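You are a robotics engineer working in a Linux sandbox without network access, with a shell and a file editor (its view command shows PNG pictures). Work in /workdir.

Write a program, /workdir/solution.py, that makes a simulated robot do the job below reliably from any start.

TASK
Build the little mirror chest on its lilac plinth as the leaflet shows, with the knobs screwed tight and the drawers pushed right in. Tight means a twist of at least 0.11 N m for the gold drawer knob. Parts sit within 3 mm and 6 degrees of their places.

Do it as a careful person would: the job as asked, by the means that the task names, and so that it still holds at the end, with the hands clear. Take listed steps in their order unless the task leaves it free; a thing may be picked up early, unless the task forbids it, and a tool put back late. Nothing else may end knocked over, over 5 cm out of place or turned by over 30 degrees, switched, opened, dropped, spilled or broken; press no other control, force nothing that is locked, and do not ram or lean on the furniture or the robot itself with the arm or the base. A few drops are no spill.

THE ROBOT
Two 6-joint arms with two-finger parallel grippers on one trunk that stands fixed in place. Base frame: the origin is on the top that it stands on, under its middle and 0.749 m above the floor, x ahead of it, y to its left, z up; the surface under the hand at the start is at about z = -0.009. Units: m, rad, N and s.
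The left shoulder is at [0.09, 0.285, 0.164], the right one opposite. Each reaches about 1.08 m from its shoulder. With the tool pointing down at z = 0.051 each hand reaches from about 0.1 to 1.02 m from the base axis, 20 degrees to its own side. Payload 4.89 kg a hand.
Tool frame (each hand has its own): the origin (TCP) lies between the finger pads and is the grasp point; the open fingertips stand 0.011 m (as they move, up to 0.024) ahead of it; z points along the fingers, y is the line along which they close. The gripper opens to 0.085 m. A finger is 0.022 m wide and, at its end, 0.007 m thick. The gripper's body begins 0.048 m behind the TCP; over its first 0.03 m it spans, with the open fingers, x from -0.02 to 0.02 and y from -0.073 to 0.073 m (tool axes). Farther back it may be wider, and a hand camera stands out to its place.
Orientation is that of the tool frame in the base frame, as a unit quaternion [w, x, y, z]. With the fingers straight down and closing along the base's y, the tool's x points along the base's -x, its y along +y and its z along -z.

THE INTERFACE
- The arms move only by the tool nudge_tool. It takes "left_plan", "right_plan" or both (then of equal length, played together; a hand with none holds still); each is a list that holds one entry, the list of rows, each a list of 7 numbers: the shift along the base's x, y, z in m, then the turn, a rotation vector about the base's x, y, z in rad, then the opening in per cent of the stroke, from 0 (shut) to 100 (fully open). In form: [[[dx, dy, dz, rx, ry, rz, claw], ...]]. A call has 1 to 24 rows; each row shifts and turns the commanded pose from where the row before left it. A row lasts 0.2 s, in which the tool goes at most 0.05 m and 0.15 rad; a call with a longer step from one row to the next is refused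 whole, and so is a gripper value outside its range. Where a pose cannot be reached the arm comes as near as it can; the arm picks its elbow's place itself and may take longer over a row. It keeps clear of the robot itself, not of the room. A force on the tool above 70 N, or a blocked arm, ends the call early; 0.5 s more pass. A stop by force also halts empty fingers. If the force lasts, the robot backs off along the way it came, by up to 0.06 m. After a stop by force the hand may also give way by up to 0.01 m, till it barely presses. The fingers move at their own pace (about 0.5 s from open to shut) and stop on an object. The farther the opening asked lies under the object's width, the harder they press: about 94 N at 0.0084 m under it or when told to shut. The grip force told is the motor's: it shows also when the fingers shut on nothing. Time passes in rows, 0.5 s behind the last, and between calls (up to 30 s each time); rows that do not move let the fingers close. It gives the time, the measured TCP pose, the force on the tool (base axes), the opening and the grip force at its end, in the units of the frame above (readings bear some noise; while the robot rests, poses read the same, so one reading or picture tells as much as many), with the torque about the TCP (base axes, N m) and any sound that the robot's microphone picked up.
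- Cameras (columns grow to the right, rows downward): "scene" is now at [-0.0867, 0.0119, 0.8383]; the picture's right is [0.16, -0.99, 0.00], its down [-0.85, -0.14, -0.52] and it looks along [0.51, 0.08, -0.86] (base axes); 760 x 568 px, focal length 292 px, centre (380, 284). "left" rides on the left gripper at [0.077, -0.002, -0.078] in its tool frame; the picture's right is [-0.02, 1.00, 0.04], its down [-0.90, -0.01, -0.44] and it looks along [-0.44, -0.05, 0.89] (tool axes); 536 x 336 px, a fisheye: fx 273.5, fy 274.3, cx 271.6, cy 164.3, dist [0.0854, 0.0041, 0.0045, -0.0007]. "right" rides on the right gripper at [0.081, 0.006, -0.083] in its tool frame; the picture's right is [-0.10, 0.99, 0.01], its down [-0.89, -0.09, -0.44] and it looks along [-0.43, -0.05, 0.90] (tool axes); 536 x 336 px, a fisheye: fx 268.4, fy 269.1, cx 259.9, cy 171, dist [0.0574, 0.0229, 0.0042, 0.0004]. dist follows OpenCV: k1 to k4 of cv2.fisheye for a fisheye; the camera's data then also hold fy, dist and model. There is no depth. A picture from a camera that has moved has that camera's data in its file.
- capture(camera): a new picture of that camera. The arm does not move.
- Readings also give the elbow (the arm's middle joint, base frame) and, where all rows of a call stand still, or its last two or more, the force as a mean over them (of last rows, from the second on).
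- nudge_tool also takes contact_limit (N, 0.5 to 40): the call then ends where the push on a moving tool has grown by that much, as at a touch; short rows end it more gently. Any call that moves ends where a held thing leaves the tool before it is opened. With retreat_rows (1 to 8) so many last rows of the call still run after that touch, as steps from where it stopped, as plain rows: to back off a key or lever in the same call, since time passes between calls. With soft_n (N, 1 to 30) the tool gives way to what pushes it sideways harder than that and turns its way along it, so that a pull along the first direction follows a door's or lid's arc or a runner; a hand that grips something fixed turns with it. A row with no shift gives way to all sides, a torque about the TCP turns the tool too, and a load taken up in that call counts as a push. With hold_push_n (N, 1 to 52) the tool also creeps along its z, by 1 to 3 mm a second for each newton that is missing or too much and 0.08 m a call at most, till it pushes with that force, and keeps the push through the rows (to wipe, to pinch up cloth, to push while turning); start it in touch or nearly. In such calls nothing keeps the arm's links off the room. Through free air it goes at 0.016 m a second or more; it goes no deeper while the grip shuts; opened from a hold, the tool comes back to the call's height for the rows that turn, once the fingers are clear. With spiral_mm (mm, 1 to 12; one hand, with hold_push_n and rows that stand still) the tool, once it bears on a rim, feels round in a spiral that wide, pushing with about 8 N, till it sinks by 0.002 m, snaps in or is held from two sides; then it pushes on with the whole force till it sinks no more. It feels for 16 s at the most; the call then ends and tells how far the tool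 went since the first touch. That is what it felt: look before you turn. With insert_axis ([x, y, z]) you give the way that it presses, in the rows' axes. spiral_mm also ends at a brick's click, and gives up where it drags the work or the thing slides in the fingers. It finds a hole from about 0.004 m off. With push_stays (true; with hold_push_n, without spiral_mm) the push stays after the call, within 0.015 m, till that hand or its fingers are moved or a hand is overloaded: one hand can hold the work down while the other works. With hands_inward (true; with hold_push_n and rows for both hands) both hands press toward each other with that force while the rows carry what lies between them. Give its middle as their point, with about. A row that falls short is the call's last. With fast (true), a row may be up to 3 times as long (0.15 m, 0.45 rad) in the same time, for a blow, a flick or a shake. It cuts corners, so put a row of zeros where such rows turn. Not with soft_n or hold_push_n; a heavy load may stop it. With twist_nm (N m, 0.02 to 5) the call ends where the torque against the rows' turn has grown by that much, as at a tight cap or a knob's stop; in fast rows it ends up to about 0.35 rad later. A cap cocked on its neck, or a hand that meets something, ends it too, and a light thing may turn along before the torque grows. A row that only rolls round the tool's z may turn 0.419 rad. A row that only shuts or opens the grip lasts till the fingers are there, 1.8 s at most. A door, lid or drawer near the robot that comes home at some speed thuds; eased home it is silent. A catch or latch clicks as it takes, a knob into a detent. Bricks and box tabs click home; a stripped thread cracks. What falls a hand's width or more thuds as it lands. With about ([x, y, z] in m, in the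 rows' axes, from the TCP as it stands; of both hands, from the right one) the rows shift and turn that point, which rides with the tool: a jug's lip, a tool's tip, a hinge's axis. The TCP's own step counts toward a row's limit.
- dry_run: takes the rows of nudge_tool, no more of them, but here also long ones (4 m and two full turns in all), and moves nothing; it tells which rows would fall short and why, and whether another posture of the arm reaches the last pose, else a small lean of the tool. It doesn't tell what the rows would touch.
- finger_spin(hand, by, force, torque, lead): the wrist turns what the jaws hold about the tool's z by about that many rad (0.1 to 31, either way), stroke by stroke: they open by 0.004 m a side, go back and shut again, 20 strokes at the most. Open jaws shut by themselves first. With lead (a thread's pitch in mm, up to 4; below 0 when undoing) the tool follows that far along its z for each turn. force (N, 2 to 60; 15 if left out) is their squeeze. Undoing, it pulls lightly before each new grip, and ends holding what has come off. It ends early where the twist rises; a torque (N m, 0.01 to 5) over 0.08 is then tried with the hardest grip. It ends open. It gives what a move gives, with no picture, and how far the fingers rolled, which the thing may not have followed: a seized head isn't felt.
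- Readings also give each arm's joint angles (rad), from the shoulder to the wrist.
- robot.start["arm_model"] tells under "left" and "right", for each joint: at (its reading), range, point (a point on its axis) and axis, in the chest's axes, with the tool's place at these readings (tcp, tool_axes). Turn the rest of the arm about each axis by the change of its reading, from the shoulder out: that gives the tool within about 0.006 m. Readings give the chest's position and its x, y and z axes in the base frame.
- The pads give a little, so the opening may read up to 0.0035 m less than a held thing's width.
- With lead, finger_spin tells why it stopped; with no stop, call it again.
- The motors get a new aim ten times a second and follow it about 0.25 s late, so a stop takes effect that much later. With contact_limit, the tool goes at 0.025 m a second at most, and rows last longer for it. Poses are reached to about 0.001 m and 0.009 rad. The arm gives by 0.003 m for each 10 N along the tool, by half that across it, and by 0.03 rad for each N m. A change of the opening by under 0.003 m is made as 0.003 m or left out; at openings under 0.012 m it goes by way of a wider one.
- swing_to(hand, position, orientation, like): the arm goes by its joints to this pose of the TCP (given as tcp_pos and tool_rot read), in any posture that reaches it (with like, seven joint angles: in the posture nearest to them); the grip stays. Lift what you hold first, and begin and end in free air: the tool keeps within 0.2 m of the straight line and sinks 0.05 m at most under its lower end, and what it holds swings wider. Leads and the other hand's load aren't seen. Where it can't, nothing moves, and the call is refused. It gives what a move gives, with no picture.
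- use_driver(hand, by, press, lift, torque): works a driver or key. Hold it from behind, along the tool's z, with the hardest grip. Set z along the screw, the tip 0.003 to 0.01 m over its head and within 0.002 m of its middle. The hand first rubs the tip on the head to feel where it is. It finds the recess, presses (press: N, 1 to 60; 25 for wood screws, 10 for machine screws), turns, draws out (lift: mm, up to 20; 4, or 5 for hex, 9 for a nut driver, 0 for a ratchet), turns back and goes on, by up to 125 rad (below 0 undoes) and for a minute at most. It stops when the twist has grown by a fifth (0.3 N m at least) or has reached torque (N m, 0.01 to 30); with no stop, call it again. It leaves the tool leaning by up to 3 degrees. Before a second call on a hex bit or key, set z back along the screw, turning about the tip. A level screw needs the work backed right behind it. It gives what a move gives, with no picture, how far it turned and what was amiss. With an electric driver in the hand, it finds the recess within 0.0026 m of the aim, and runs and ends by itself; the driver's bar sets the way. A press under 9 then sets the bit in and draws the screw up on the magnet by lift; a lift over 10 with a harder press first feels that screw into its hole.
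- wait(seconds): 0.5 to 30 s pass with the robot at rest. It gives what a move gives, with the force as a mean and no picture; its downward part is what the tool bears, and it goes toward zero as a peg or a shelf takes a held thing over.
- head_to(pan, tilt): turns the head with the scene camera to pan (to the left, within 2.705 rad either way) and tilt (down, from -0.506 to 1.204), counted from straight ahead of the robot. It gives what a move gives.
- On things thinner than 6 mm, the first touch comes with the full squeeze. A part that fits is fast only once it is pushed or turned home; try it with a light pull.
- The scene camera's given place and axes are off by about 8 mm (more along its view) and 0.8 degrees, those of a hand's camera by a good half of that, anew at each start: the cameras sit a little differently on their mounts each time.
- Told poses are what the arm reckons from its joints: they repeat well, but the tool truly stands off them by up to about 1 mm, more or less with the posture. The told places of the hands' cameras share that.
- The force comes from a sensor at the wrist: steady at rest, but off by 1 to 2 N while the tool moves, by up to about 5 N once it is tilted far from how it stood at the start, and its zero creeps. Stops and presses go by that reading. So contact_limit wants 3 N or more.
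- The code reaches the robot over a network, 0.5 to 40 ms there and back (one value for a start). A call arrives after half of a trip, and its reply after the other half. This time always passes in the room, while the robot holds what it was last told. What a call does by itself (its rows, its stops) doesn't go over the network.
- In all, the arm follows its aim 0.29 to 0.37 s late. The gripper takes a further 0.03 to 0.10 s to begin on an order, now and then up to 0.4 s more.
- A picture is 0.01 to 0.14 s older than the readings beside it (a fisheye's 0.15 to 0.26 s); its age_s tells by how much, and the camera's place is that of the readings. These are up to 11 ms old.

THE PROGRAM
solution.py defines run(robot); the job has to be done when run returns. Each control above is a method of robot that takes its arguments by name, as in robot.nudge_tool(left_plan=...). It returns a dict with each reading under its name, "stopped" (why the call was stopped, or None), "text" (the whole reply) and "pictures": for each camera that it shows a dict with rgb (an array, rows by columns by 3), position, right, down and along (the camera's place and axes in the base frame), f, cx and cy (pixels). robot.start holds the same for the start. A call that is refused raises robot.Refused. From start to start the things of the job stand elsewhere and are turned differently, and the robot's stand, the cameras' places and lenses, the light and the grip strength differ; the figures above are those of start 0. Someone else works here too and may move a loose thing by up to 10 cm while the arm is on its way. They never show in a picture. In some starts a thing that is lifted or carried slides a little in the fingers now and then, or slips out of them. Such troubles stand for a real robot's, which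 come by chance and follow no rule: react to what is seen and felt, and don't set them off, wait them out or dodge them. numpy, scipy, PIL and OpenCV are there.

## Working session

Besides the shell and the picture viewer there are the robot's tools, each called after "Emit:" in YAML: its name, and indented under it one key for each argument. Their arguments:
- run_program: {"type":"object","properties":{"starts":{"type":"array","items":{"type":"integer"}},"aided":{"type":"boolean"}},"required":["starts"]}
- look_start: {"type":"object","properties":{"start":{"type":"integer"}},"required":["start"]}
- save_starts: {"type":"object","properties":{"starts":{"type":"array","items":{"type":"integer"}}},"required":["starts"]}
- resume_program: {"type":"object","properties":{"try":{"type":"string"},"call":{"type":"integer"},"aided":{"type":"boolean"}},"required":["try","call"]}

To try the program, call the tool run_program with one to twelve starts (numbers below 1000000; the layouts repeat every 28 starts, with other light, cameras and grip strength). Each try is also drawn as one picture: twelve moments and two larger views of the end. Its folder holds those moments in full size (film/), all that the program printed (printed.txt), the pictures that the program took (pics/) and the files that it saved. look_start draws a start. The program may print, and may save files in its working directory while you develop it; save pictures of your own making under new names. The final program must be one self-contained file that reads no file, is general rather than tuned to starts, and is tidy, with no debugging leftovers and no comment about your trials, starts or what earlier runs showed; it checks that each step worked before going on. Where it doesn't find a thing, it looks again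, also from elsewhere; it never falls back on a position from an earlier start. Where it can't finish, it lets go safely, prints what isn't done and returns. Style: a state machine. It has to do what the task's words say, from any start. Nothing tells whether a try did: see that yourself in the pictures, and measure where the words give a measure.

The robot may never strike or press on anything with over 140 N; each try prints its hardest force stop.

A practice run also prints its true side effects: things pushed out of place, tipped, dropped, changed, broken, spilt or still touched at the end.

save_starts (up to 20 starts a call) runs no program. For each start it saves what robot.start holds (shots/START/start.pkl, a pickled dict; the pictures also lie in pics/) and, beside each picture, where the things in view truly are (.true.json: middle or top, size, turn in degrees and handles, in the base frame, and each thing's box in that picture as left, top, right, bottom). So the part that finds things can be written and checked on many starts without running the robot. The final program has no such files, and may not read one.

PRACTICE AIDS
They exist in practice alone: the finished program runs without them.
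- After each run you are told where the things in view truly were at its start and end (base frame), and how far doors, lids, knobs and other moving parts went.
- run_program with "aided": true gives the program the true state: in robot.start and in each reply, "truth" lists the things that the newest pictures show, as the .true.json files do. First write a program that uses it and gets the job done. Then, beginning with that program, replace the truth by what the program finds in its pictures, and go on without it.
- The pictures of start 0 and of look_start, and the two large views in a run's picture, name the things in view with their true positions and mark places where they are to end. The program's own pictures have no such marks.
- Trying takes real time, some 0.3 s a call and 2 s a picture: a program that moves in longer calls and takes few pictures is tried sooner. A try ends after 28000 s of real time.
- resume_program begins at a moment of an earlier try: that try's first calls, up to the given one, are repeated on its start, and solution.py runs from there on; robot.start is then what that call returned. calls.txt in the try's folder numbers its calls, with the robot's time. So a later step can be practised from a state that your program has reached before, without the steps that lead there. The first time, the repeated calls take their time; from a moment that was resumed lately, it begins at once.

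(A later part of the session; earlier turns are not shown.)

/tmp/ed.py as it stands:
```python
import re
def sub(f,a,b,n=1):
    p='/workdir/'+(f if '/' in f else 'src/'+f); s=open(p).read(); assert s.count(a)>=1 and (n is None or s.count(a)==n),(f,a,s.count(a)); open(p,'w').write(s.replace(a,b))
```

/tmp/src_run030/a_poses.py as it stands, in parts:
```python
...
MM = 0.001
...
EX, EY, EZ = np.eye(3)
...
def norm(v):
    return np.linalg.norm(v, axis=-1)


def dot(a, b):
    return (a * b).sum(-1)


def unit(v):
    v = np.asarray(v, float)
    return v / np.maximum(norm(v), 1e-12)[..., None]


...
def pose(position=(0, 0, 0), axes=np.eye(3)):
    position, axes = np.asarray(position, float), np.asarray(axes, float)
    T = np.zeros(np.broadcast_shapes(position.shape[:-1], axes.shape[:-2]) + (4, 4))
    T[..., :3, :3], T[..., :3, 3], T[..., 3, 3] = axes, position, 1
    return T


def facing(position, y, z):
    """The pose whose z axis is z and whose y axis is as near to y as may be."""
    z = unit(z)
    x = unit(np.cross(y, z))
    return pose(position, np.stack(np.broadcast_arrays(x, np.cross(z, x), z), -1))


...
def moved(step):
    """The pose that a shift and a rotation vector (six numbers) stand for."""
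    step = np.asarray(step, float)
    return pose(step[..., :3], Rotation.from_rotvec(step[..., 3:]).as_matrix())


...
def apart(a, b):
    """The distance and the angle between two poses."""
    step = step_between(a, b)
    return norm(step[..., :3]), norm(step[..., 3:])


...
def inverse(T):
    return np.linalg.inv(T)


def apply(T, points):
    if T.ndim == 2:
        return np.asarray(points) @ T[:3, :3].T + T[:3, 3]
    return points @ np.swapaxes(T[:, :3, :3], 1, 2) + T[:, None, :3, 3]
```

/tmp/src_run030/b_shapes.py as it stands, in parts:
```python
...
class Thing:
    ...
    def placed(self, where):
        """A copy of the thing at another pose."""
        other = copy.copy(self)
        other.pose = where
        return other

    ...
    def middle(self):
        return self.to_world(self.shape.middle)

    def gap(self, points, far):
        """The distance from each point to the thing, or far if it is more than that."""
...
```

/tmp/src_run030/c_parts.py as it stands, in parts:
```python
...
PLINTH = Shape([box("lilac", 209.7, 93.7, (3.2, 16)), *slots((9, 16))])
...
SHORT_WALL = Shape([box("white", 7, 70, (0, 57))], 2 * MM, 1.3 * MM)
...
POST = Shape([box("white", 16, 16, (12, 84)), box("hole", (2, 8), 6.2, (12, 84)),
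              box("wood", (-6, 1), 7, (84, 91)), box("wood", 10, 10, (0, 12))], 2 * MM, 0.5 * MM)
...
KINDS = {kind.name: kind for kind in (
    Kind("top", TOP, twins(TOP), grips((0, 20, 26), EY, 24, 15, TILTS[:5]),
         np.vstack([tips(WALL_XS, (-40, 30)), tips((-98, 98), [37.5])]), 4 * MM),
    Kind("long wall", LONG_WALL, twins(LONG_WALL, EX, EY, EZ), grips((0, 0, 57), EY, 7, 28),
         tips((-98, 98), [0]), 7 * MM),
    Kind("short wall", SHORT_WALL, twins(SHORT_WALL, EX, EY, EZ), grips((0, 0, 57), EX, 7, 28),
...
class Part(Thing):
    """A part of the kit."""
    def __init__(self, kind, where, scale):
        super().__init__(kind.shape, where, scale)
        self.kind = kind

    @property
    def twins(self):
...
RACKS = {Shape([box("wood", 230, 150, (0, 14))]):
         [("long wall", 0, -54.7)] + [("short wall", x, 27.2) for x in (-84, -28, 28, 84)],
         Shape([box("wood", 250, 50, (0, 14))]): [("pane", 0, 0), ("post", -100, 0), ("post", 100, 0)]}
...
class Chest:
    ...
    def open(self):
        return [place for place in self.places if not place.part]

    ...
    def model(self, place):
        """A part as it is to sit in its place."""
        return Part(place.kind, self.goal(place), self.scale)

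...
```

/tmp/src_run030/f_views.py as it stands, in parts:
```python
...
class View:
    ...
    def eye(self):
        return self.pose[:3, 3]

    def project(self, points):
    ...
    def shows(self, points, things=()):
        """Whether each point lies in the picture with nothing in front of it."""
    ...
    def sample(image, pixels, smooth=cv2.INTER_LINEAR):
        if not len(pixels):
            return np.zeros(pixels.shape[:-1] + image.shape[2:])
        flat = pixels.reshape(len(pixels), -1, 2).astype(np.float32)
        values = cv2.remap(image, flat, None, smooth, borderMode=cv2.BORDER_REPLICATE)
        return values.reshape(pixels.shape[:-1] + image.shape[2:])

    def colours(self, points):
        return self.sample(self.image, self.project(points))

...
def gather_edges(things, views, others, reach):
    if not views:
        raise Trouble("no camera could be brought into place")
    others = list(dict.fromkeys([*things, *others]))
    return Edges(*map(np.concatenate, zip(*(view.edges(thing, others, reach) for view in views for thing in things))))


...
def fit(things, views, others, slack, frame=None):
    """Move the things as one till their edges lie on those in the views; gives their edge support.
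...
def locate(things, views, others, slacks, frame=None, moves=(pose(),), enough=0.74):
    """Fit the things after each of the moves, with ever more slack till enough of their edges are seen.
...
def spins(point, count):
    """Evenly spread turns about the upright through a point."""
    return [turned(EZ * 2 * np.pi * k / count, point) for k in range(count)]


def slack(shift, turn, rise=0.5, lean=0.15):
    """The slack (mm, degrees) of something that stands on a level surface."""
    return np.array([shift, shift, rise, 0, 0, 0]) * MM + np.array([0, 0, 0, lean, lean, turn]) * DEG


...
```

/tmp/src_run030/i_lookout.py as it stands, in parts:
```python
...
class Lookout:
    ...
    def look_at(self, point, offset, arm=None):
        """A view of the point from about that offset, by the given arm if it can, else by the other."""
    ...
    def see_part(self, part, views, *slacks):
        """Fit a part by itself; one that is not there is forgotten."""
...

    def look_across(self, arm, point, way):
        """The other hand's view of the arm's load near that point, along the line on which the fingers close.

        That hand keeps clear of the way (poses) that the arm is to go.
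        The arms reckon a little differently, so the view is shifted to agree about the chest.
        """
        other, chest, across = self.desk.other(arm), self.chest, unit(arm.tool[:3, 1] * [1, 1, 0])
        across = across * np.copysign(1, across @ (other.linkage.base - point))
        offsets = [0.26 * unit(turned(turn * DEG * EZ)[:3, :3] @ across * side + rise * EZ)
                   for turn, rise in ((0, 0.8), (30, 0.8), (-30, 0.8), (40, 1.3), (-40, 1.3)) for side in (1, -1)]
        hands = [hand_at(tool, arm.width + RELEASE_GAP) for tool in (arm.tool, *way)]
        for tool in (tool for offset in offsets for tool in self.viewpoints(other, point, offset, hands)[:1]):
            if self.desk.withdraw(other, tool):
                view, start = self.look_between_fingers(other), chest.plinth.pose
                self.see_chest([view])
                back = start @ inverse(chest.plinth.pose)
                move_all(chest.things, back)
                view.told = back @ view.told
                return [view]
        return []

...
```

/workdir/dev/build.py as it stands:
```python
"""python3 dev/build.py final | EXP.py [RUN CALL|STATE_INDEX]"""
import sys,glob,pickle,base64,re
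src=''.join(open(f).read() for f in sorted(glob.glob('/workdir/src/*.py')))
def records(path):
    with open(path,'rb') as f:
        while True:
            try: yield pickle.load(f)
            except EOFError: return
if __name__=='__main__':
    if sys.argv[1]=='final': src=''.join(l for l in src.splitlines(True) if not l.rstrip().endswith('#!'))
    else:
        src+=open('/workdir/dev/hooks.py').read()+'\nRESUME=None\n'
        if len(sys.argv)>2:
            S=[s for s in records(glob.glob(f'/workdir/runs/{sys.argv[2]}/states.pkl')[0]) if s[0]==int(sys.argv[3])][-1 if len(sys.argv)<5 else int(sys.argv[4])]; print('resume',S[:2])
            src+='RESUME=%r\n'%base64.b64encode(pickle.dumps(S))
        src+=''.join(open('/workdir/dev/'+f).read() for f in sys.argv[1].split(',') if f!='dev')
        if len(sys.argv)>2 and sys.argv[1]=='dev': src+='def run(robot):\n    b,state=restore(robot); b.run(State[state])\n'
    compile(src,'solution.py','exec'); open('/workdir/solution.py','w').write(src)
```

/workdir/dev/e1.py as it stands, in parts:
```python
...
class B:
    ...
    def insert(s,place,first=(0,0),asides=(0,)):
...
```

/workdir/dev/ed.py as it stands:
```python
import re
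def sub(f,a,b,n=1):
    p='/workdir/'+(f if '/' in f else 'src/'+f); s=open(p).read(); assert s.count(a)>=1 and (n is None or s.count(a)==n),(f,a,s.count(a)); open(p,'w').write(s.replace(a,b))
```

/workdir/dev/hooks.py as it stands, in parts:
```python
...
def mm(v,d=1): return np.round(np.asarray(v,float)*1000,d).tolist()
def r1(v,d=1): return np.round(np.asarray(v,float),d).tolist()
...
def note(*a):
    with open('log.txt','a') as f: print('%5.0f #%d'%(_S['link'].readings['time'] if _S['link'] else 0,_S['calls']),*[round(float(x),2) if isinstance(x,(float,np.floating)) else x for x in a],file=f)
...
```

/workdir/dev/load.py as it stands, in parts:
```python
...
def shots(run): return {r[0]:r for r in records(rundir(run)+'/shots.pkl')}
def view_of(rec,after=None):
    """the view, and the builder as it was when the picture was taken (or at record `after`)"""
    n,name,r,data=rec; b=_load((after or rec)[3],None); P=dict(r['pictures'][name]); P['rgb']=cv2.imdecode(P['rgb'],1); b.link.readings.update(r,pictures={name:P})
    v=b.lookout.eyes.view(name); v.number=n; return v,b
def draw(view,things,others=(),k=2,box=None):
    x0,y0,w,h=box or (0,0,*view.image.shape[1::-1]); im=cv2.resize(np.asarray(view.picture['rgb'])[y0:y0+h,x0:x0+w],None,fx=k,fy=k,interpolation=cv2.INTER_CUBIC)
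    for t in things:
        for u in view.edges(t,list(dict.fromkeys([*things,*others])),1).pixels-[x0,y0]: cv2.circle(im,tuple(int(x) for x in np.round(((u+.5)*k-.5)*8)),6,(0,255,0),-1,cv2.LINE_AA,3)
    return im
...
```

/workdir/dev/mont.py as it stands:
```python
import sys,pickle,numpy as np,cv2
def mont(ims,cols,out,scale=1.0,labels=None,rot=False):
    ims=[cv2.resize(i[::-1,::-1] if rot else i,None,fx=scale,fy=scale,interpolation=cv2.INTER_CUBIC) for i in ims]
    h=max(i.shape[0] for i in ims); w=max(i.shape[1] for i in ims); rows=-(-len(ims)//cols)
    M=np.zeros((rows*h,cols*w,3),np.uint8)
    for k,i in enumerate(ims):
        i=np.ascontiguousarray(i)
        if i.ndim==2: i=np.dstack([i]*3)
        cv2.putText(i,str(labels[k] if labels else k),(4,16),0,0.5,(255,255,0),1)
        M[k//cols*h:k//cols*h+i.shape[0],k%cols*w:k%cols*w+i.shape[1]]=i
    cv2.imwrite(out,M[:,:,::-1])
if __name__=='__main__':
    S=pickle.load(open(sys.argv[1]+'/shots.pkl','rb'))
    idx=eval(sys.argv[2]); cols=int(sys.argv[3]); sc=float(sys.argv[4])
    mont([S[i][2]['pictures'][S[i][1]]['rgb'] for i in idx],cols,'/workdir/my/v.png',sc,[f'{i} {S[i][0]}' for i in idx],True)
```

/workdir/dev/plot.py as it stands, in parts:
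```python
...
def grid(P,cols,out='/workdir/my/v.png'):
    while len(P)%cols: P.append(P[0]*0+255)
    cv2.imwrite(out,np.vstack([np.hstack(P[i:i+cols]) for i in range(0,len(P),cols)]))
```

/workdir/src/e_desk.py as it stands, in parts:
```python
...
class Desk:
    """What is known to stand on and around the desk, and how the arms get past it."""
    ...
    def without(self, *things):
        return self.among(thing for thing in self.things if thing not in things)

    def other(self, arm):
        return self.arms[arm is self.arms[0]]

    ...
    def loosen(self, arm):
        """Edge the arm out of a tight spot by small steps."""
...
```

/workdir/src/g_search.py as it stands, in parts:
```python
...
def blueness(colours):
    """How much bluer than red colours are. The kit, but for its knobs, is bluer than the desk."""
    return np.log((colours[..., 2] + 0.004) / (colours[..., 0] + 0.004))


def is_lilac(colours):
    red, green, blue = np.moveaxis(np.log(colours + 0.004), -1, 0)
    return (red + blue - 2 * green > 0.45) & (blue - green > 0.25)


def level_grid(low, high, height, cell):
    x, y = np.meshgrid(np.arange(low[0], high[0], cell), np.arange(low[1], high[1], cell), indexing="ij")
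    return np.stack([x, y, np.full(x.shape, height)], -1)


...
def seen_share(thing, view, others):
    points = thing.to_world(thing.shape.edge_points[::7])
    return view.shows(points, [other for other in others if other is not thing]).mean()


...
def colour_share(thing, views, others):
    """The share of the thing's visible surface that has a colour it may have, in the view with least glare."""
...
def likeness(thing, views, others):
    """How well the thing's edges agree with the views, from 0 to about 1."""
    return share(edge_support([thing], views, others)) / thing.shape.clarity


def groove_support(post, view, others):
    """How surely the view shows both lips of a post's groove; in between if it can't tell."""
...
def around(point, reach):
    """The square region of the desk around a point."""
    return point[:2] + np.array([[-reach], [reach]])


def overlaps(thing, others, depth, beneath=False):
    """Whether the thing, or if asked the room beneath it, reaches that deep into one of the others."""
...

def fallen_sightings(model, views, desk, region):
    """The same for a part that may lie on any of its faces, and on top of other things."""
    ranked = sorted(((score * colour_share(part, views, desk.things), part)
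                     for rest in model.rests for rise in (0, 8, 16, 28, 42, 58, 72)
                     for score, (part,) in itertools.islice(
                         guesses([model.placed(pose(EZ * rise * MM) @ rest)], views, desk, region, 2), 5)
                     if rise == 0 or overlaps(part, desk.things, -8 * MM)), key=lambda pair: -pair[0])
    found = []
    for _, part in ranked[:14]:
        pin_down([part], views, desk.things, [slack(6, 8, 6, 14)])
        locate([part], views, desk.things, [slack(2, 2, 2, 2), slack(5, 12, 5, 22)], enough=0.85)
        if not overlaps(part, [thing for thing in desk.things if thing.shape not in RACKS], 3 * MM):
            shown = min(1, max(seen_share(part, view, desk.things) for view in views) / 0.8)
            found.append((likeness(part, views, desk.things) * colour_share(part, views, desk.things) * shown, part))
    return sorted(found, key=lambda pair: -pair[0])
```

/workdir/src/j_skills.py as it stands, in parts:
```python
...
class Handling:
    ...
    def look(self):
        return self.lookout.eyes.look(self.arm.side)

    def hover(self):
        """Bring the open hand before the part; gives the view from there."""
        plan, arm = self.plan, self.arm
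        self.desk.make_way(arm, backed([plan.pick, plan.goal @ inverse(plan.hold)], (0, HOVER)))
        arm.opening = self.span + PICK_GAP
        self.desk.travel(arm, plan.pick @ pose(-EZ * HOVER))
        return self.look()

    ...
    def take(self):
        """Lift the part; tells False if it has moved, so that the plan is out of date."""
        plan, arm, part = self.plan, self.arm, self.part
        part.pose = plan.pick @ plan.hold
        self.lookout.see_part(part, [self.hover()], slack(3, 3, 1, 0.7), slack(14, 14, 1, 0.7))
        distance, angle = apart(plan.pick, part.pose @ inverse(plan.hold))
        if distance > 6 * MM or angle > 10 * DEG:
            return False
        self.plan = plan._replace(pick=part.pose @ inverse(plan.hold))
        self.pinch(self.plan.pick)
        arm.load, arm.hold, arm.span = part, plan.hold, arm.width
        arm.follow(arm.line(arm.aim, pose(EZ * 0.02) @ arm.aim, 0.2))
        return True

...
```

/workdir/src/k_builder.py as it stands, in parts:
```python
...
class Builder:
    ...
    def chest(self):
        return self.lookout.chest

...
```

```bash
cd /workdir; python3 - <<'E'
import sys; sys.path.insert(0,'dev')
from ed import sub
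sub('i_lookout.py','''    def look_across(self, arm, point, way):''','''    def find_groove(self, post, arm):
        """Look at one face of an upright post after the other, and turn its model to where the groove shows."""
        turns, others, supports = spins(post.pose[:3, 3], 4), self.desk.without(post).things, []
        for turn in turns:
            trial = post.placed(turn @ post.pose)
            view = self.look_at(post.middle, 0.2 * unit(trial.pose[:3, 0] + 1.3 * EZ), arm) or self.eyes.look(arm.side)
            fit([trial], [view], others, slack(2, 2, 1, 0.7))
            supports.append(groove_support(trial, view, others))
            if supports[-1] > 0.6:
                break
        note("  groove", r1(supports, 2))  #!
        post.pose, post.examined = turns[np.argmax(supports)] @ post.pose, True

    def look_across(self, arm, point, way):''')
sub('c_parts.py','''        self.kind = kind

''','''        self.kind, self.examined = kind, False

''')
sub('j_skills.py','''        self.lookout.see_part(part, [self.hover()], slack(3, 3, 1, 0.7), slack(14, 14, 1, 0.7))
        distance''','''        view = self.hover()
        self.lookout.see_part(part, [view], slack(3, 3, 1, 0.7), slack(14, 14, 1, 0.7))
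        if self.place and part.shape is POST and not part.examined and groove_support(part, view, self.desk.things) < 0.6:
            self.lookout.find_groove(part, arm)
            return False
        distance''')
E
awk '/plan Seating post/{f=1} f' runs/030_start15/log.txt | grep -E "TROUBLE|fallen|forget|found|in rack|plan" | cut -c1-210 | head -24
```

```text
 1686 #943 plan Seating post right 3.11 tilt 0.0
 1736 #972 plan Seating post right 3.12 tilt 0.0
 1760 #985 TROUBLE the post slipped out of the fingers
 1760 #985 forget post [478.0, -321.0, 163.0]
 1780 #1001  in rack post 0.2
 1780 #1001  in rack post 0.21
 1821 #1016 fallen? post 0.52 [478.0, -230.0, -5.0] [(0.44, [480.0, -216.0, -5.0], [-0.39, 0.92, 0.01])]
 1849 #1031 fallen? post 0.41 [481.0, -270.0, -4.0] [(0.39, [452.0, -301.0, 24.0], [-0.3, 0.96, -0.01])]
 1877 #1046 fallen? post 0.39 [446.0, -304.0, 56.0] [(0.41, [469.0, -300.0, 10.0], [-0.04, 1.0, -0.02])]
 1922 #1082  in rack post 0.2
 1922 #1082  in rack post 0.27
 1922 #1082 found post [(0.34, [179.0, 324.0]), (0.32, [171.0, 375.0])]
 1979 #1100 fallen? post 0.49 [460.0, -294.0, 36.0] [(0.36, [469.0, -287.0, 13.0], [-0.07, -1.0, 0.0])]
 2008 #1115 fallen? post 0.43 [438.0, -312.0, 44.0] [(0.34, [455.0, -312.0, 20.0], [-1.0, 0.03, 0.01])]
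 2008 #1115 TROUBLE not found: post
 2052 #1151  in rack post 0.21
 2052 #1151  in rack post 0.27
 2052 #1151 found post [(0.34, [166.0, 397.0]), (0.29, [167.0, 461.0]), (0.28, [177.0, 321.0])]
 2113 #1170 fallen? post 0.49 [153.0, -391.0, -4.0] [(0.39, [168.0, -390.0, -3.0], [-0.04, 1.0, 0.0])]
 2140 #1185 fallen? post 0.44 [467.0, -313.0, 10.0] [(0.43, [445.0, -292.0, 38.0], [-0.33, -0.94, 0.02])]
 2170 #1200 fallen? post 0.38 [348.0, 232.0, -2.0] [(0.42, [372.0, 277.0, -3.0], [-0.98, 0.19, 0.0])]
 2170 #1200 TROUBLE not found: post
 2219 #1237  in rack post 0.3
 2219 #1237  in rack post 0.21
```

```bash
cd /workdir; cat > /tmp/f1.py <<'E'
import sys; sys.path.insert(0,'/workdir/dev')
from load import *
def crops(run,a,z,pt,w=150):
    S=shots(run); ims=[]
    for n in S:
        if a<n<=z:
            v,b=view_of(S[n]); u=v.project(np.array(pt)); x,y=int(np.clip(u[0]-w/2,0,536-w)),int(np.clip(u[1]-w/2,0,336-w))
            ims.append(draw(v,[],k=2,box=(x,y,w,w)))
    return ims
if __name__=='__main__': mont(crops('030_start15',985,1001,(.466,-.36,.047))[:5]+crops('030_start18',int(sys.argv[1]),int(sys.argv[2]),(.176,.052,.049))[:5],5,'my/v.png',1)
E
grep -E "TROUBLE|fallen|forget|plan|  part|grip" runs/030_start18/log.txt | awk '/slipped/{f=1} f' | cut -c1-170 | head -22; n=$(grep -m1 slipped runs/030_start18/log.txt | awk '{print substr($2,2)}'); python3 /tmp/f1.py $n $((n+18))
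```

```text
  372 #237 TROUBLE the short wall slipped out of the fingers
  372 #237 forget short wall [200.0, 113.0, 155.0]
  442 #271 fallen? short wall 0.44 [304.0, 287.0, 51.0] [(0.33, [323.0, 338.0, 45.0], [0.11, 0.02, 0.99])]
  470 #286 fallen? short wall 0.42 [310.0, 248.0, 49.0] [(0.3, [334.0, 302.0, 46.0], [0.06, -0.01, 1.0])]
  510 #303 fallen? short wall 0.34 [234.0, 240.0, 11.0] [(0.34, [312.0, 248.0, 43.0], [0.21, 0.01, 0.98])]
  560 #340 plan Seating short wall right 4.55 tilt 0.0
  573 #344   part short wall 0.61 124 0.61 [-1.0, 0.4, -0.1, 0.0, -0.0, -0.1]
  580 #348   grip 0.0 7.2 [-0.8, -0.4, 0.7]
  580 #348 TROUBLE the short wall is not between the fingers
  582 #350 plan Seating short wall left 5.68 tilt 30.0
  595 #355   part short wall 0.78 80 0.78 [-0.7, 1.4, 0.0, 0.0, -0.0, 0.3]
  606 #363   grip 0.0 7.2 [-0.5, 0.0, 0.8]
  606 #363 TROUBLE the short wall is not between the fingers
  609 #365 plan Seating short wall right 8.55 tilt 0.0
  620 #369   part short wall 0.72 124 0.72 [-0.7, 6.6, 0.3, 0.1, 0.0, -0.3]
  620 #369 plan Seating short wall right 8.52 tilt 0.0
  622 #372   part short wall 0.61 125 0.61 [-0.2, 1.1, -0.0, 0.0, -0.1, -0.2]
  630 #377   grip 0.0 7.2 [-1.0, -0.7, 0.4]
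  630 #377 TROUBLE the short wall is not between the fingers
  633 #379 plan Seating short wall left 8.63 tilt -30.0
  645 #383   part short wall 0.76 82 0.76 [-1.4, 6.7, -0.1, 0.1, 0.0, 0.4]
  645 #383 plan Seating short wall left 8.69 tilt -30.0
```

View /workdir/my/v.png

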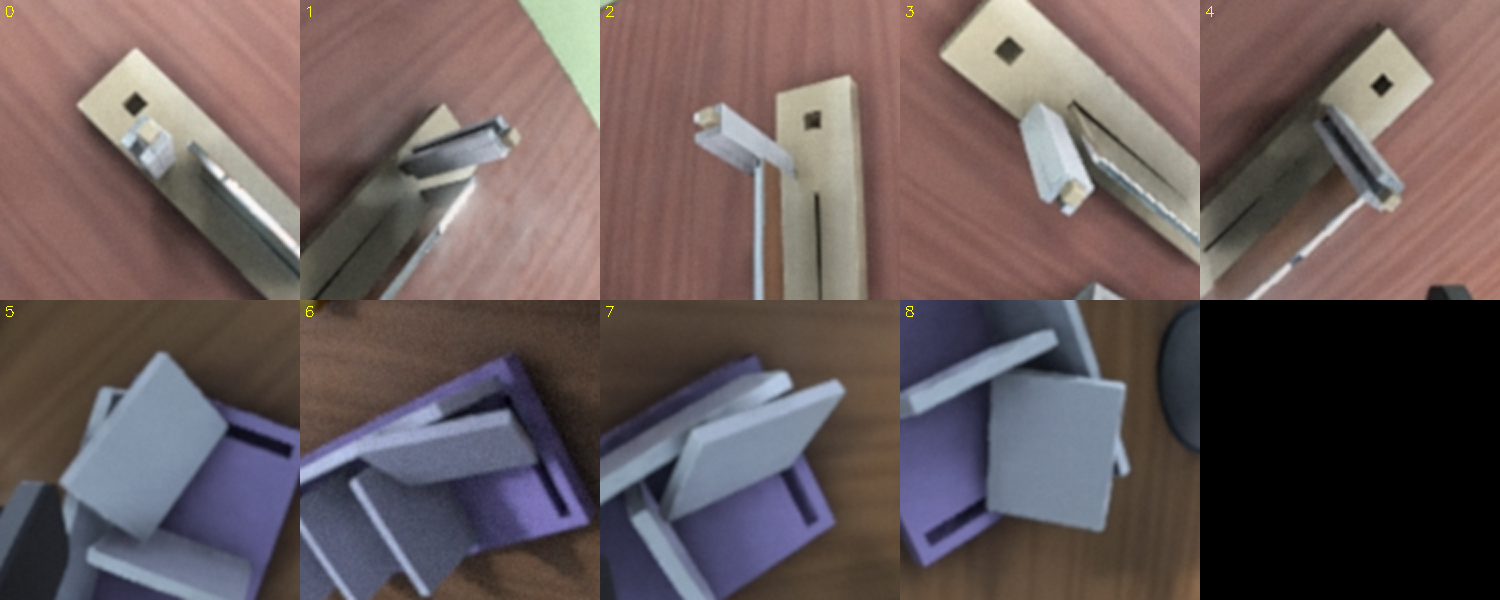

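```bash
cd /workdir; grep -c find_groove src/*.py | grep -v ':0'; grep -E " #(25[0-9]|340) " runs/030_start18/log.txt | cut -c1-200; cat > /tmp/f2.py <<'E'
import sys; sys.path.insert(0,'/workdir/dev')
from load import *
S=shots('030_start18'); K=sorted(S); ims=[]
for n in (344,355):
    v,b=view_of(S[n],S[K[K.index(n)+1]]); p=[t for t in b.lookout.loose if t.shape is SHORT_WALL]; print(mm(p[0].middle)); ims.append(draw(v,p,k=1))
mont(ims,2,'my/v.png',1)
E
python3 /tmp/f2.py; cat dev/bench2.py
```

```text
src/i_lookout.py:1
src/j_skills.py:1
  410 #256   chest 0.57 [-0.4, 0.1, -0.2, 0.0, -0.0, 0.1]
  410 #256  doubt short wall 0.67
  410 #256  in rack short wall 0.36
  410 #256  in rack short wall 0.32
  410 #256  in rack short wall 0.3
  410 #256  in rack short wall 0.21
  560 #340   chest 0.54 [0.1, -0.2, 0.2, 0.0, 0.0, -0.1]
  560 #340  doubt short wall 0.64
  560 #340  in rack short wall 0.43
  560 #340  in rack short wall 0.3
  560 #340  in rack short wall 0.31
  560 #340  in rack short wall 0.84
  560 #340 site [0.0, 0.0, -0.0, -0.0, -0.0, -0.0] 6.36 []
  560 #340 == CHOOSE
  560 #340 plan Seating short wall right 4.55 tilt 0.0
  560 #340 == FETCH
[209.7, 384.2, 34.8]
[208.4, 383.2, 34.8]
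"""fallen parts against the truth"""
from load import *
import load,time
from multiprocessing import Pool
CASES=[(run[5:],*c) for run in sorted(glob.glob('runs/029_*')) for c in pickle.load(open(run+'/drops.pkl','rb'))]
def case(c):
    run,name,p,ns,T=c; S=shots(run); b=view_of(S[ns[0]])[1]; return b,[view_of(S[n])[0] for n in ns]
def one(c):
    run,name,p,ns,T=c; b,V=case(c); t0=time.time(); b.desk.things=[t for t in b.desk.things if isinstance(t,Part) or t.shape in RACKS or t.shape is PLINTH or not(T and t.gap(np.array([T[0]['centre']]),1.)[0]<.003)]
    F=fallen_sightings(Part(KINDS[name],pose(),b.chest.scale),V,b.desk,p[:2]+np.array([[-.15],[.15]]))
    tag='%s:%d %s'%(run.split('start')[1],ns[0],name[:2])
    if not F: return tag+' none',np.zeros((170,200,3),np.uint8)
    s,part=F[0]; err=norm(part.middle[:2]-T[0]['centre'][:2])*1000 if T else -1; nxt=max([0]+[x for x,q in F if norm(q.middle-part.middle)>.008])
    v=V[0]; im=cv2.getRectSubPix(draw(v,[part],(),1),(200,170),tuple(map(float,v.project(part.middle))))
    return '%s %.2f/%.2f e%.0f %.0fs'%(tag,s,nxt,err,time.time()-t0),im
if __name__=='__main__':
    C=sorted([c for c in CASES if len(sys.argv)<2 or c[1][:2] in sys.argv[1:]],key=lambda c:c[1]); R=Pool(2).map(one,C,1); print('; '.join(r[0] for r in R))
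    mont([r[1] for r in R],9,'my/v.png',.85,[' '.join(r[0].split()[:3:2])[:12] for r in R],True)
```

View /workdir/my/v.png

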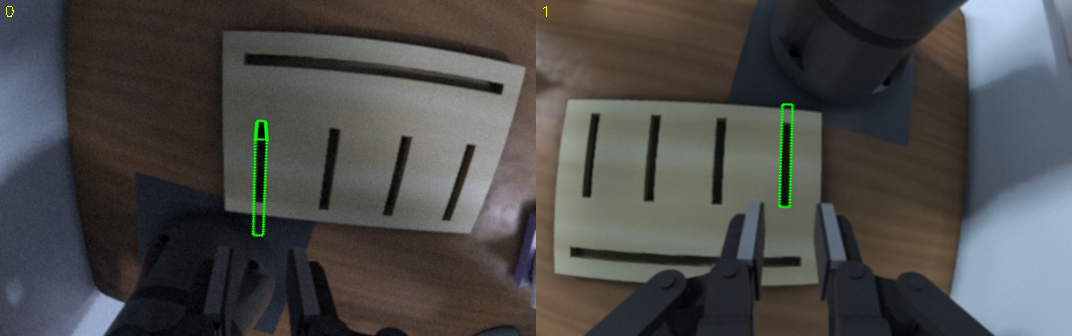

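```bash
cd /workdir
python3 - <<'E'
import sys; sys.path.insert(0,'dev')
from ed import sub
sub('g_search.py','''def fallen_sightings(model, views, desk, region):''','''class EdgeField:
    """The edges in the space above a region that belong to no known thing.

    Each cell holds a matrix A, such that d A d tells how well an edge along d agrees with the views there.
    """

    CELL = 2.5 * MM
    FLIPS = pose(axes=Rotation.create_group("O").as_matrix())

    def __init__(self, views, desk, region):
        heights = desk.height + np.arange(-0.01, 0.14, self.CELL)
        self.grid = np.stack([level_grid(*region, height, self.CELL) for height in heights], 2)
        self.cells = sum(self.evidence(view, desk.things) for view in views) / len(views)
        self.desk = desk

    def evidence(self, view, known):
        explained = np.zeros(view.image.shape[:2], bool)
        explained[tuple(np.rint(gather_edges(known, [view], known, 1).pixels).astype(int).T[::-1])] = True
        fresh = ~ndimage.binary_dilation(explained, np.ones((5, 5)), border_value=1)
        layers = np.dstack([cv2.GaussianBlur(np.log(view.image + 0.004), None, 0.8), fresh])
        samples = view.sample(layers, view.project(self.grid))
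        slopes = np.stack(np.gradient(samples[..., :3], axis=(0, 1, 2)), -1)
        rays = unit(self.grid - view.eye).astype(np.float32)[..., None]
        strength = (slopes ** 2).sum((-1, -2), keepdims=True)
        agreement = strength * (np.eye(3, dtype=np.float32) - rays * rays.swapaxes(-1, -2)) - 2 * slopes.swapaxes(-1, -2) @ slopes
        return agreement * samples[..., 3:, None] / (strength + 0.02)

    def scores(self, poses, points, ways):
        """How well these points and directions of a thing's edges agree with the views, for each of its poses."""
        points, ways = apply(poses, points), ways @ poses[:, :3, :3].swapaxes(1, 2)
        index = np.rint((points - self.grid[0, 0, 0]) / self.CELL).astype(int)
        inside = index.clip(0, np.array(self.grid.shape[:3]) - 1)
        agreement = np.einsum("pni,pnij,pnj->pn", ways, self.cells[tuple(np.moveaxis(inside, 2, 0))], ways)
        sunk = (self.desk.height - self.CELL - points[..., 2].min(1)).clip(0)
        return (agreement * (index == inside).all(2)).mean(1) - 20 * sunk

    def guesses(self, model, count):
        """Copies of a part in the poses that agree best. Its edges are laid at random along strong
        ones, and the best of these poses are improved by small steps and by quarter turns."""
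        chance, shape = self.desk.chance, model.shape
        centre = pose(shape.middles[0] * model.scale)
        points, ways = shape.edge_points * model.scale - centre[:3, 3], shape.edge_ways
        strong = np.argsort((self.cells ** 2).sum((-1, -2)), None)[-4000:]
        directions = np.linalg.eigh(self.cells.reshape(-1, 3, 3)[strong])[1][..., 2]
        seeds, own = chance.integers(len(strong), size=60000), chance.integers(len(points), size=60000)
        poses = (facing(self.grid.reshape(-1, 3)[strong[seeds]], chance.normal(size=(len(seeds), 3)), directions[seeds])
                 @ inverse(facing(points, shape.edge_faces[:, 0], ways * chance.choice((-1, 1), (len(ways), 1))))[own])
        few = chance.permutation(len(points))[:120]
        poses = poses[np.argsort(-self.scores(poses, points[few[:40]], ways[few[:40]]))]
        for kept, step in ((400, 3), (200, 2), (100, 0), (100, 2), (100, 1), (100, 0), (100, 1), (100, 0.6)):
            steps = chance.normal(size=(24, 6)) * step * MM / np.repeat([1.5, shape.radius], 3)
            trials = poses[:kept, None] @ np.array([pose(), *(moved(steps) if step else self.FLIPS)])
            scores = self.scores(trials.reshape(-1, 4, 4), points[few], ways[few]).reshape(kept, -1)
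            poses = trials[np.arange(kept), scores.argmax(1)][np.argsort(-scores.max(1))]
        found = []
        for where in poses @ inverse(centre):
            if all(np.dot((200, 5), apart(where, other.pose @ model.twins)).min() > 1.5 for other in found):
                found.append(model.placed(where))
        return found[:count]


def fallen_sightings(model, views, desk, region):''')
E
cat > dev/bench3.py <<'E'
"""6-dof search against the truth"""
from load import *
import load,time
from multiprocessing import Pool
CASES=[(run[5:],*c) for run in sorted(glob.glob('runs/029_*')) for c in pickle.load(open(run+'/drops.pkl','rb'))]
CASES+=[('030_start15','post',np.array([.478,-.321,0]),[n for n in shots('030_start15') if 985<n<=1001],[dict(centre=[.466,-.36,.047])]),('030_start18','short wall',np.array([.2,.113,0]),[n for n in shots('030_start18') if 237<n<=256],[dict(centre=[.176,.052,.049])])]
def case(c):
    run,name,p,ns,T=c; S=shots(run); b=view_of(S[ns[0]])[1]; return b,[view_of(S[n])[0] for n in ns]
def new(model,views,desk,region):
    found=[]
    for part in EdgeField(views,desk,region).guesses(model,6):
        locate([part], views, desk.things, [slack(2, 2, 2, 2), slack(4, 8, 4, 8)], enough=0.85)
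        if not overlaps(part, [thing for thing in desk.things if thing.shape not in RACKS], 3 * MM):
            shown = min(1, max(seen_share(part, view, desk.things) for view in views) / 0.8)
            found.append((likeness(part, views, desk.things) * colour_share(part, views, desk.things) * shown, part))
    return sorted(found, key=lambda pair: -pair[0])
def one(c):
    run,name,p,ns,T=c; b,V=case(c); t0=time.time(); b.desk.things=[t for t in b.desk.things if isinstance(t,Part) or t.shape in RACKS or t.shape is PLINTH or not(T and t.gap(np.array([T[0]['centre']]),1.)[0]<.003)]
    F=(fallen_sightings if os.environ.get('ALL') else new)(Part(KINDS[name],pose(),b.chest.scale),V,b.desk,around(p,.17))
    tag='%s:%d %s'%(run.split('start')[1],ns[0],name[:2])
    if not F: return tag+' none',np.zeros((170,200,3),np.uint8)
    s,part=F[0]; err=norm(part.middle[:2]-T[0]['centre'][:2])*1000 if T else -1; nxt=max([0]+[x for x,q in F if norm(q.middle-part.middle)>.008])
    v=V[0]; im=cv2.getRectSubPix(draw(v,[part],(),1),(200,170),tuple(map(float,v.project(part.middle))))
    return '%s %.2f/%.2f e%.0f %.0fs'%(tag,s,nxt,err,time.time()-t0),im
if __name__=='__main__':
    C=sorted([c for c in CASES if len(sys.argv)<2 or c[1][:2] in sys.argv[1:]],key=lambda c:c[1]); R=Pool(2).map(one,C,1); print('; '.join(r[0] for r in R))
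    mont([r[1] for r in R],9,'my/v.png',.85,[' '.join(r[0].split()[:3:2])[:12] for r in R],True)
E
cd dev; time python3 bench3.py
```

```text
1:218 dr 0.40/0.00 e110 6s; 22:224 dr 0.62/0.42 e75 6s; 22:284 dr 0.61/0.37 e238 6s; 5:224 dr 0.75/0.00 e1 6s; 5:280 dr 0.77/0.63 e-1 6s; 6:229 dr 0.31/0.25 e2 6s; 6:286 dr 0.30/0.25 e152 6s; 7:193 dr 0.66/0.34 e1 6s; 7:231 dr 0.71/0.27 e6 6s; 1:246 kn 0.56/0.00 e0 4s; 1:274 kn 0.26/0.18 e70 4s; 22:254 kn none; 22:314 kn 0.43/0.13 e2 5s; 5:253 kn 0.98/0.00 e-1 4s; 6:257 kn 0.70/0.50 e1 5s; 6:313 kn 0.88/0.70 e143 4s; 7:260 kn none; 1:105 lo 0.80/0.34 e0 5s; 22:108 lo 0.90/0.75 e1 5s; 5:111 lo 0.84/0.00 e1 5s; 6:110 lo 0.79/0.71 e0 5s; 7:112 lo 0.83/0.00 e1 5s; 1:331 pa 0.60/0.60 e-1 5s; 22:372 pa 0.61/0.36 e1 5s; 6:368 pa 0.77/0.59 e1 5s; 7:315 pa 0.80/0.00 e1 5s; 1:302 po 0.13/0.09 e166 5s; 22:341 po 0.27/0.11 e131 5s; 5:316 po 0.59/0.50 e129 5s; 6:341 po 0.45/0.41 e110 5s; 7:287 po 0.86/0.00 e0 5s; 15:989 po 0.42/0.39 e165 5s; 1:359 ra 0.81/0.58 e0 5s; 5:349 ra 0.79/0.55 e1 5s; 6:398 ra 0.87/0.77 e1 4s; 7:342 ra 0.85/0.65 e1 5s; 1:132 sh 0.79/0.00 e0 5s; 1:161 sh none; 22:135 sh 0.63/0.28 e0 5s; 22:162 sh 0.43/0.00 e58 5s; 5:140 sh 0.79/0.64 e0 5s; 5:167 sh 0.74/0.60 e1 5s; 6:139 sh 0.33/0.32 e97 5s; 6:171 sh 0.35/0.35 e87 5s; 7:139 sh 0.40/0.29 e124 5s; 18:241 sh 0.34/0.31 e196 5s; 1:189 to 0.08/0.08 e88 7s; 22:193 to 0.71/0.16 e0 7s; 5:194 to 0.78/0.59 e1 7s; 6:202 to 0.82/0.58 e1 7s; 7:166 to 0.89/0.56 e1 7s
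real	2m16.399s
user	4m1.625s
sys	0m20.572s
```

```bash
cd /workdir; cat > /tmp/f3.py <<'E'
import sys; sys.path.insert(0,'/workdir/dev')
from bench3 import *
ims=[]
for key in sys.argv[1:]:
    c=[c for c in CASES if '%s:%d'%(c[0].split('start')[1],c[3][0])==key][0]; b,V=case(c); F=EdgeField(V,b.desk,around(c[2],.17))
    e=np.linalg.eigvalsh(F.cells)[...,2]; m=e.max(2); im=cv2.cvtColor((m*400).clip(0,255).astype(np.uint8),cv2.COLOR_GRAY2RGB)
    strong=np.argsort((F.cells**2).sum((-1,-2)),None)[-4000:]; i,j,k=np.unravel_index(strong,e.shape); im[i,j,2]=0
    im=cv2.resize(im,None,fx=2.5,fy=2.5); u=(np.array(c[4][0]['centre'][:2])-F.grid[0,0,0,:2])/F.CELL*2.5; cv2.circle(im,(int(u[1]),int(u[0])),4,(255,0,0),-1); ims.append(im)
    g=level_grid(*around(c[2],.17),.02,.001); ims.append(cv2.resize((V[0].colours(g)**(1/2.2)*255).astype(np.uint8),im.shape[1::-1])); print(key,len(V),e.max())
mont([cv2.resize(i,(300,300)) for i in ims],4,'my/v.png',1)
E
python3 /tmp/f3.py 18:241 15:989 6:139 1:302 1:161 6:229
```

```text
18:241 5 0.9080766
15:989 5 0.8941806
6:139 5 0.9033242
1:302 5 0.89437497
1:161 5 0.9019608
6:229 5 0.87463886
```

View /workdir/my/v.png

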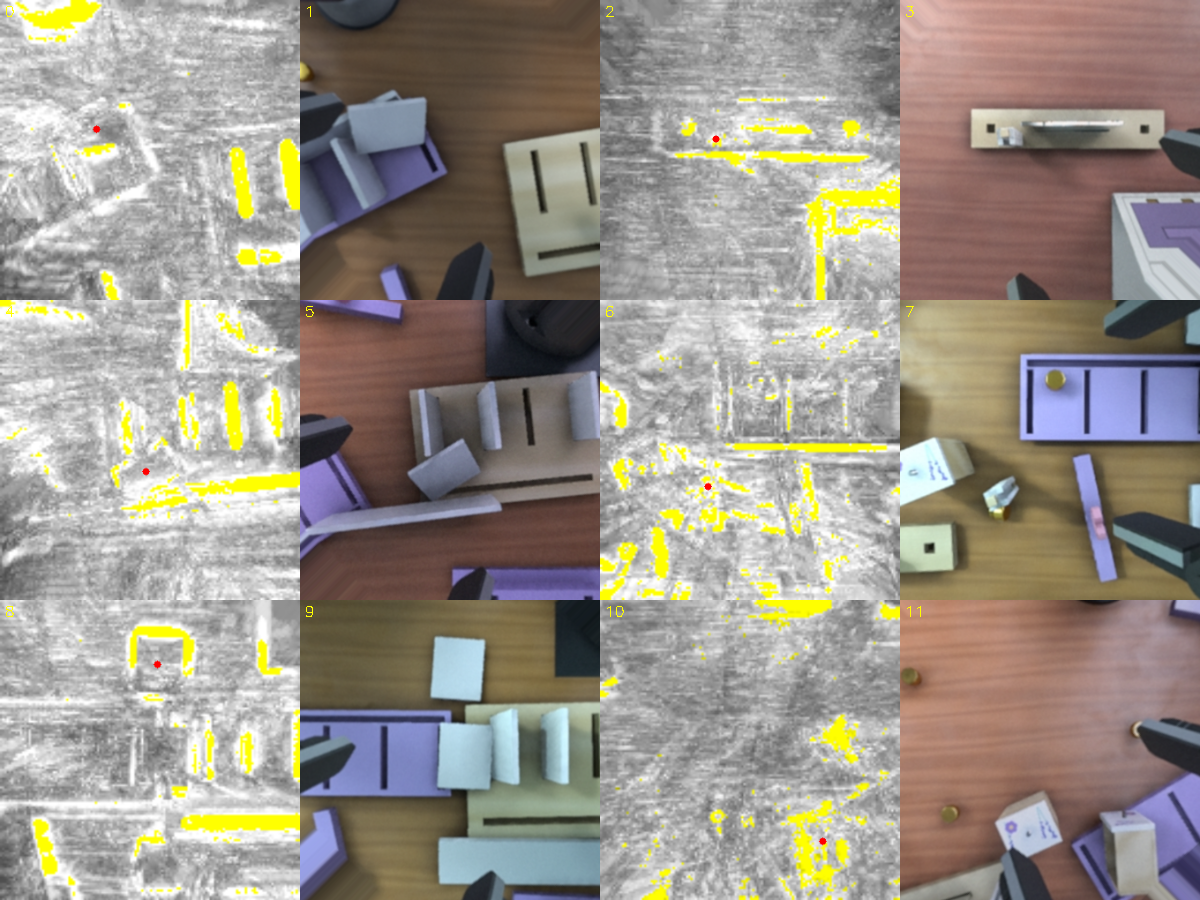

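```bash
cd /workdir; python3 - <<'E'
import sys,re; sys.path.insert(0,'dev')
from ed import sub
s=open('src/g_search.py').read(); a=s.index('class EdgeField:'); z=s.index('    def scores(self, poses')
s=s[:a]+'''class EdgeField:
    """The edges in the space above a region that could be those of a missing part.

    Each cell holds a matrix A, such that d A d tells how well an edge along d agrees with the views there.
    """

    CELL = 2.5 * MM
    FLIPS = pose(axes=Rotation.create_group("O").as_matrix())

    def __init__(self, model, views, desk, region):
        self.model, self.desk = model, desk
        heights = desk.height + np.arange(0, 0.14, self.CELL)
        self.grid = np.stack([level_grid(*region, height, self.CELL) for height in heights], 2)
        agreement, coloured = (sum(each) / len(views) for each in zip(*map(self.evidence, views)))
        room = np.min([thing.gap(self.grid, 0.01) for thing in desk.things + desk.fixtures], 0)
        self.cells = agreement * (coloured ** 2 * ((room - 2 * MM) / (5 * MM)).clip(0, 1))[..., None, None]

    def evidence(self, view):
        """One view's share of the matrices, and where it shows a colour that the part may have."""
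        blue, light = blueness(view.image), view.image.mean(2)
        coloured = ((blue > np.percentile(blue, 25) + 0.4) & (light > 0.6 * np.median(light))
                    & (is_lilac(view.image) == (self.model.shape.colours[0] == "lilac")))
        explained, known = np.zeros_like(coloured), self.desk.things
        explained[tuple(np.rint(gather_edges(known, [view], known, 1).pixels).astype(int).T[::-1])] = True
        layers = np.dstack([cv2.GaussianBlur(np.log(view.image + 0.004), None, 0.8),
                            ~ndimage.maximum_filter(explained, 5, mode="constant", cval=True),
                            ndimage.maximum_filter(ndimage.minimum_filter(coloured, 3), 9)])
        samples = view.sample(layers, view.project(self.grid))
        slopes = np.stack(np.gradient(samples[..., :3], axis=(0, 1, 2)), -1)
        rays = unit(self.grid - view.eye).astype(np.float32)[..., None]
        strength = (slopes ** 2).sum((-1, -2), keepdims=True)
        agreement = strength * (np.eye(3, dtype=np.float32) - rays * rays.swapaxes(-1, -2)) - 2 * slopes.swapaxes(-1, -2) @ slopes
        return agreement * samples[..., 3:].prod(-1)[..., None, None] / (strength + 0.02), samples[..., 4]

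'''+s[z:]
open('src/g_search.py','w').write(s)
sub('g_search.py','def guesses(self, model, count):','def guesses(self, count):')
sub('g_search.py','chance, shape = self.desk.chance, model.shape','chance, model, shape = self.desk.chance, self.model, self.model.shape')
sub('dev/bench3.py','EdgeField(views,desk,region).guesses(model,6)','EdgeField(model,views,desk,region).guesses(6)')
sub('/tmp/f3.py'.replace('/tmp','../tmp'),'EdgeField(V,','EdgeField(Part(KINDS[c[1]],pose(),b.chest.scale),V,')
E
cd dev; time python3 bench3.py dr lo pa po ra sh to
```

```text
1:218 dr 0.59/0.38 e115 7s; 22:224 dr 0.75/0.35 e78 8s; 22:284 dr 0.73/0.59 e238 7s; 5:224 dr 0.75/0.00 e1 7s; 5:280 dr 0.77/0.62 e-1 7s; 6:229 dr 0.41/0.37 e6 7s; 6:286 dr 0.64/0.33 e0 7s; 7:193 dr 0.66/0.28 e1 7s; 7:231 dr 0.70/0.30 e6 7s; 1:105 lo 0.81/0.00 e0 7s; 22:108 lo 0.90/0.76 e1 7s; 5:111 lo 0.82/0.62 e1 7s; 6:110 lo 0.79/0.67 e0 7s; 7:112 lo 0.82/0.65 e2 7s; 1:331 pa 0.72/0.66 e-1 7s; 22:372 pa 0.58/0.39 e1 6s; 6:368 pa 0.78/0.54 e1 6s; 7:315 pa 0.77/0.00 e1 6s; 1:302 po 0.79/0.55 e0 7s; 22:341 po 0.28/0.26 e125 6s; 5:316 po 0.66/0.00 e101 6s; 6:341 po 0.40/0.38 e156 6s; 7:287 po 0.86/0.00 e0 7s; 15:989 po 0.41/0.35 e168 7s; 1:359 ra 0.81/0.57 e0 7s; 5:349 ra 0.78/0.44 e1 6s; 6:398 ra 0.87/0.42 e1 6s; 7:342 ra 0.82/0.60 e1 6s; 1:132 sh 0.79/0.00 e0 6s; 1:161 sh none; 22:135 sh 0.63/0.00 e0 6s; 22:162 sh 0.42/0.38 e58 6s; 5:140 sh 0.79/0.63 e0 6s; 5:167 sh 0.75/0.61 e1 6s; 6:139 sh 0.80/0.47 e0 7s; 6:171 sh 0.45/0.36 e3 6s; 7:139 sh 0.73/0.63 e0 6s; 18:241 sh 0.33/0.33 e188 6s; 1:189 to 0.31/0.00 e3 8s; 22:193 to 0.71/0.18 e0 9s; 5:194 to 0.78/0.58 e1 8s; 6:202 to 0.82/0.00 e1 8s; 7:166 to 0.89/0.49 e1 8s
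real	2m31.555s
user	4m24.013s
sys	0m24.367s
```

View /workdir/my/v.png

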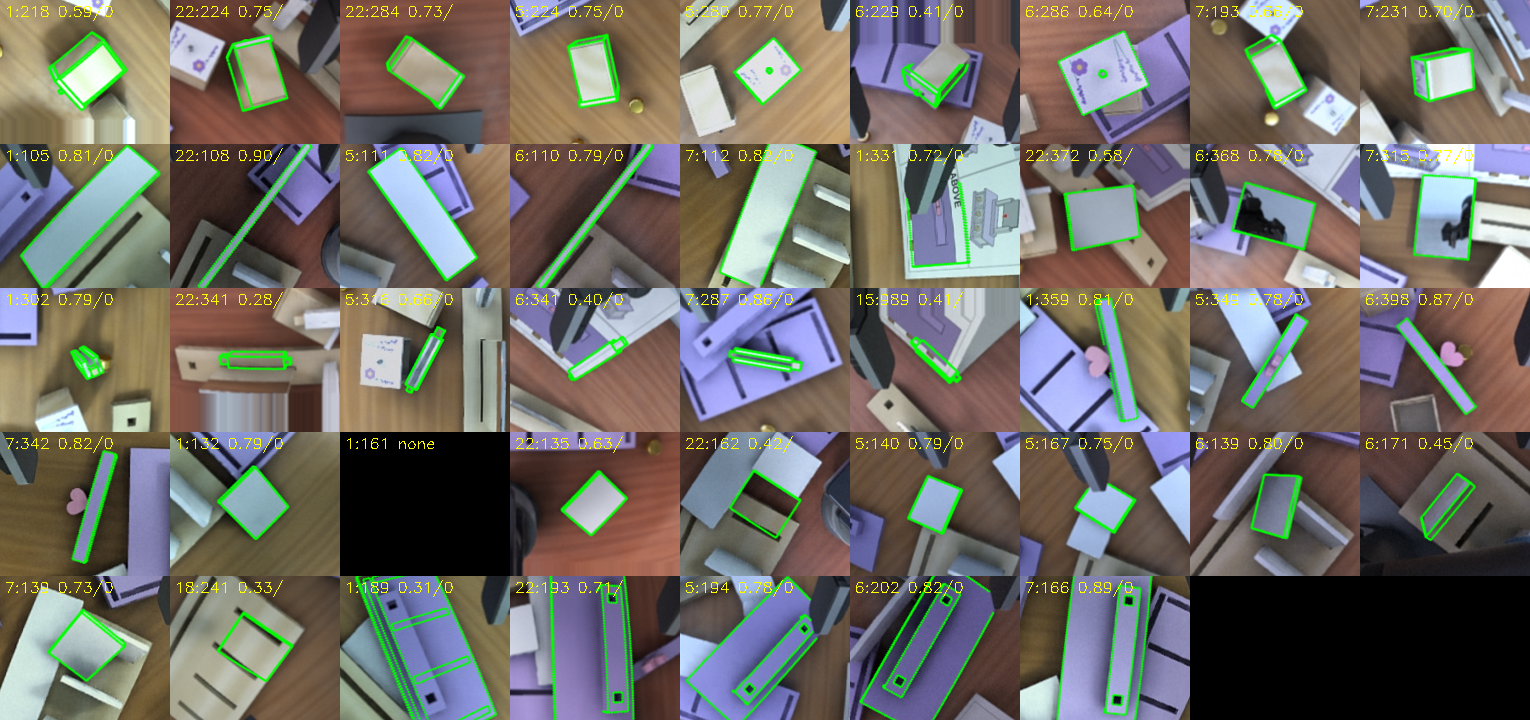

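```bash
cd /workdir; sed -i 's/u=(np.array(c\[4\]\[0\]\[.centre.\]\[:2\])/u=(np.array(c[4][0]["centre"][:2] if c[4] else [0,0])/; s/print(key,len(V),e.max())/print(key,e.max(),mm(b.desk.fixtures[4].pose[:3,3],0),mm(b.desk.fixtures[4].shape.low,0),mm(b.desk.fixtures[4].shape.high,0),[(mm(p.middle,0),mm(b.desk.fixtures[4].gap(p.middle[None],1.),0)) for p in F.guesses(3)])/' /tmp/f3.py; python3 /tmp/f3.py 18:241 15:989 22:341 6:341 1:331 6:171
```

```text
18:241 0.8930315517180124 [510.0, 0.0, -0.0] [-4.0, -284.0, -20.0] [200.0, 132.0, 320.0] [([233.0, 239.0, 25.0], [287.0]), ([228.0, 239.0, 25.0], [292.0]), ([236.0, 239.0, 28.0], [285.0])]
15:989 0.8021977158038599 [534.0, 0.0, -8.0] [-4.0, -256.0, -20.0] [200.0, 188.0, 342.0] [([525.0, -204.0, 15.0], [15.0]), ([525.0, -204.0, 14.0], [15.0]), ([526.0, -203.0, 16.0], [15.0])]
22:341 0.8402480663091374 [422.0, 56.0, -6.0] [-4.0, -408.0, -20.0] [200.0, 72.0, 371.0] [([379.0, -264.0, 34.0], [90.0]), ([377.0, -266.0, 28.0], [89.0]), ([381.0, -282.0, 31.0], [89.0])]
6:341 0.8830748302526135 [483.0, 51.0, -8.0] [-4.0, -292.0, -20.0] [200.0, 180.0, 365.0] [([517.0, -198.0, 49.0], [18.0]), ([521.0, -199.0, 50.0], [15.0]), ([523.0, -200.0, 53.0], [15.0])]
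1:331 0.900800853618096 [530.0, 15.0, -1.0] [-4.0, -260.0, -20.0] [200.0, 196.0, 352.0] [([542.0, -146.0, 40.0], [10.0]), ([543.0, -159.0, 40.0], [10.0]), ([543.0, -154.0, 42.0], [10.0])]
6:171 0.9029521830111001 [483.0, 51.0, -8.0] [-4.0, -292.0, -20.0] [200.0, 180.0, 365.0] [([209.0, 401.0, 18.0], [300.0]), ([208.0, 401.0, 26.0], [302.0]), ([206.0, 399.0, 21.0], [302.0])]
```

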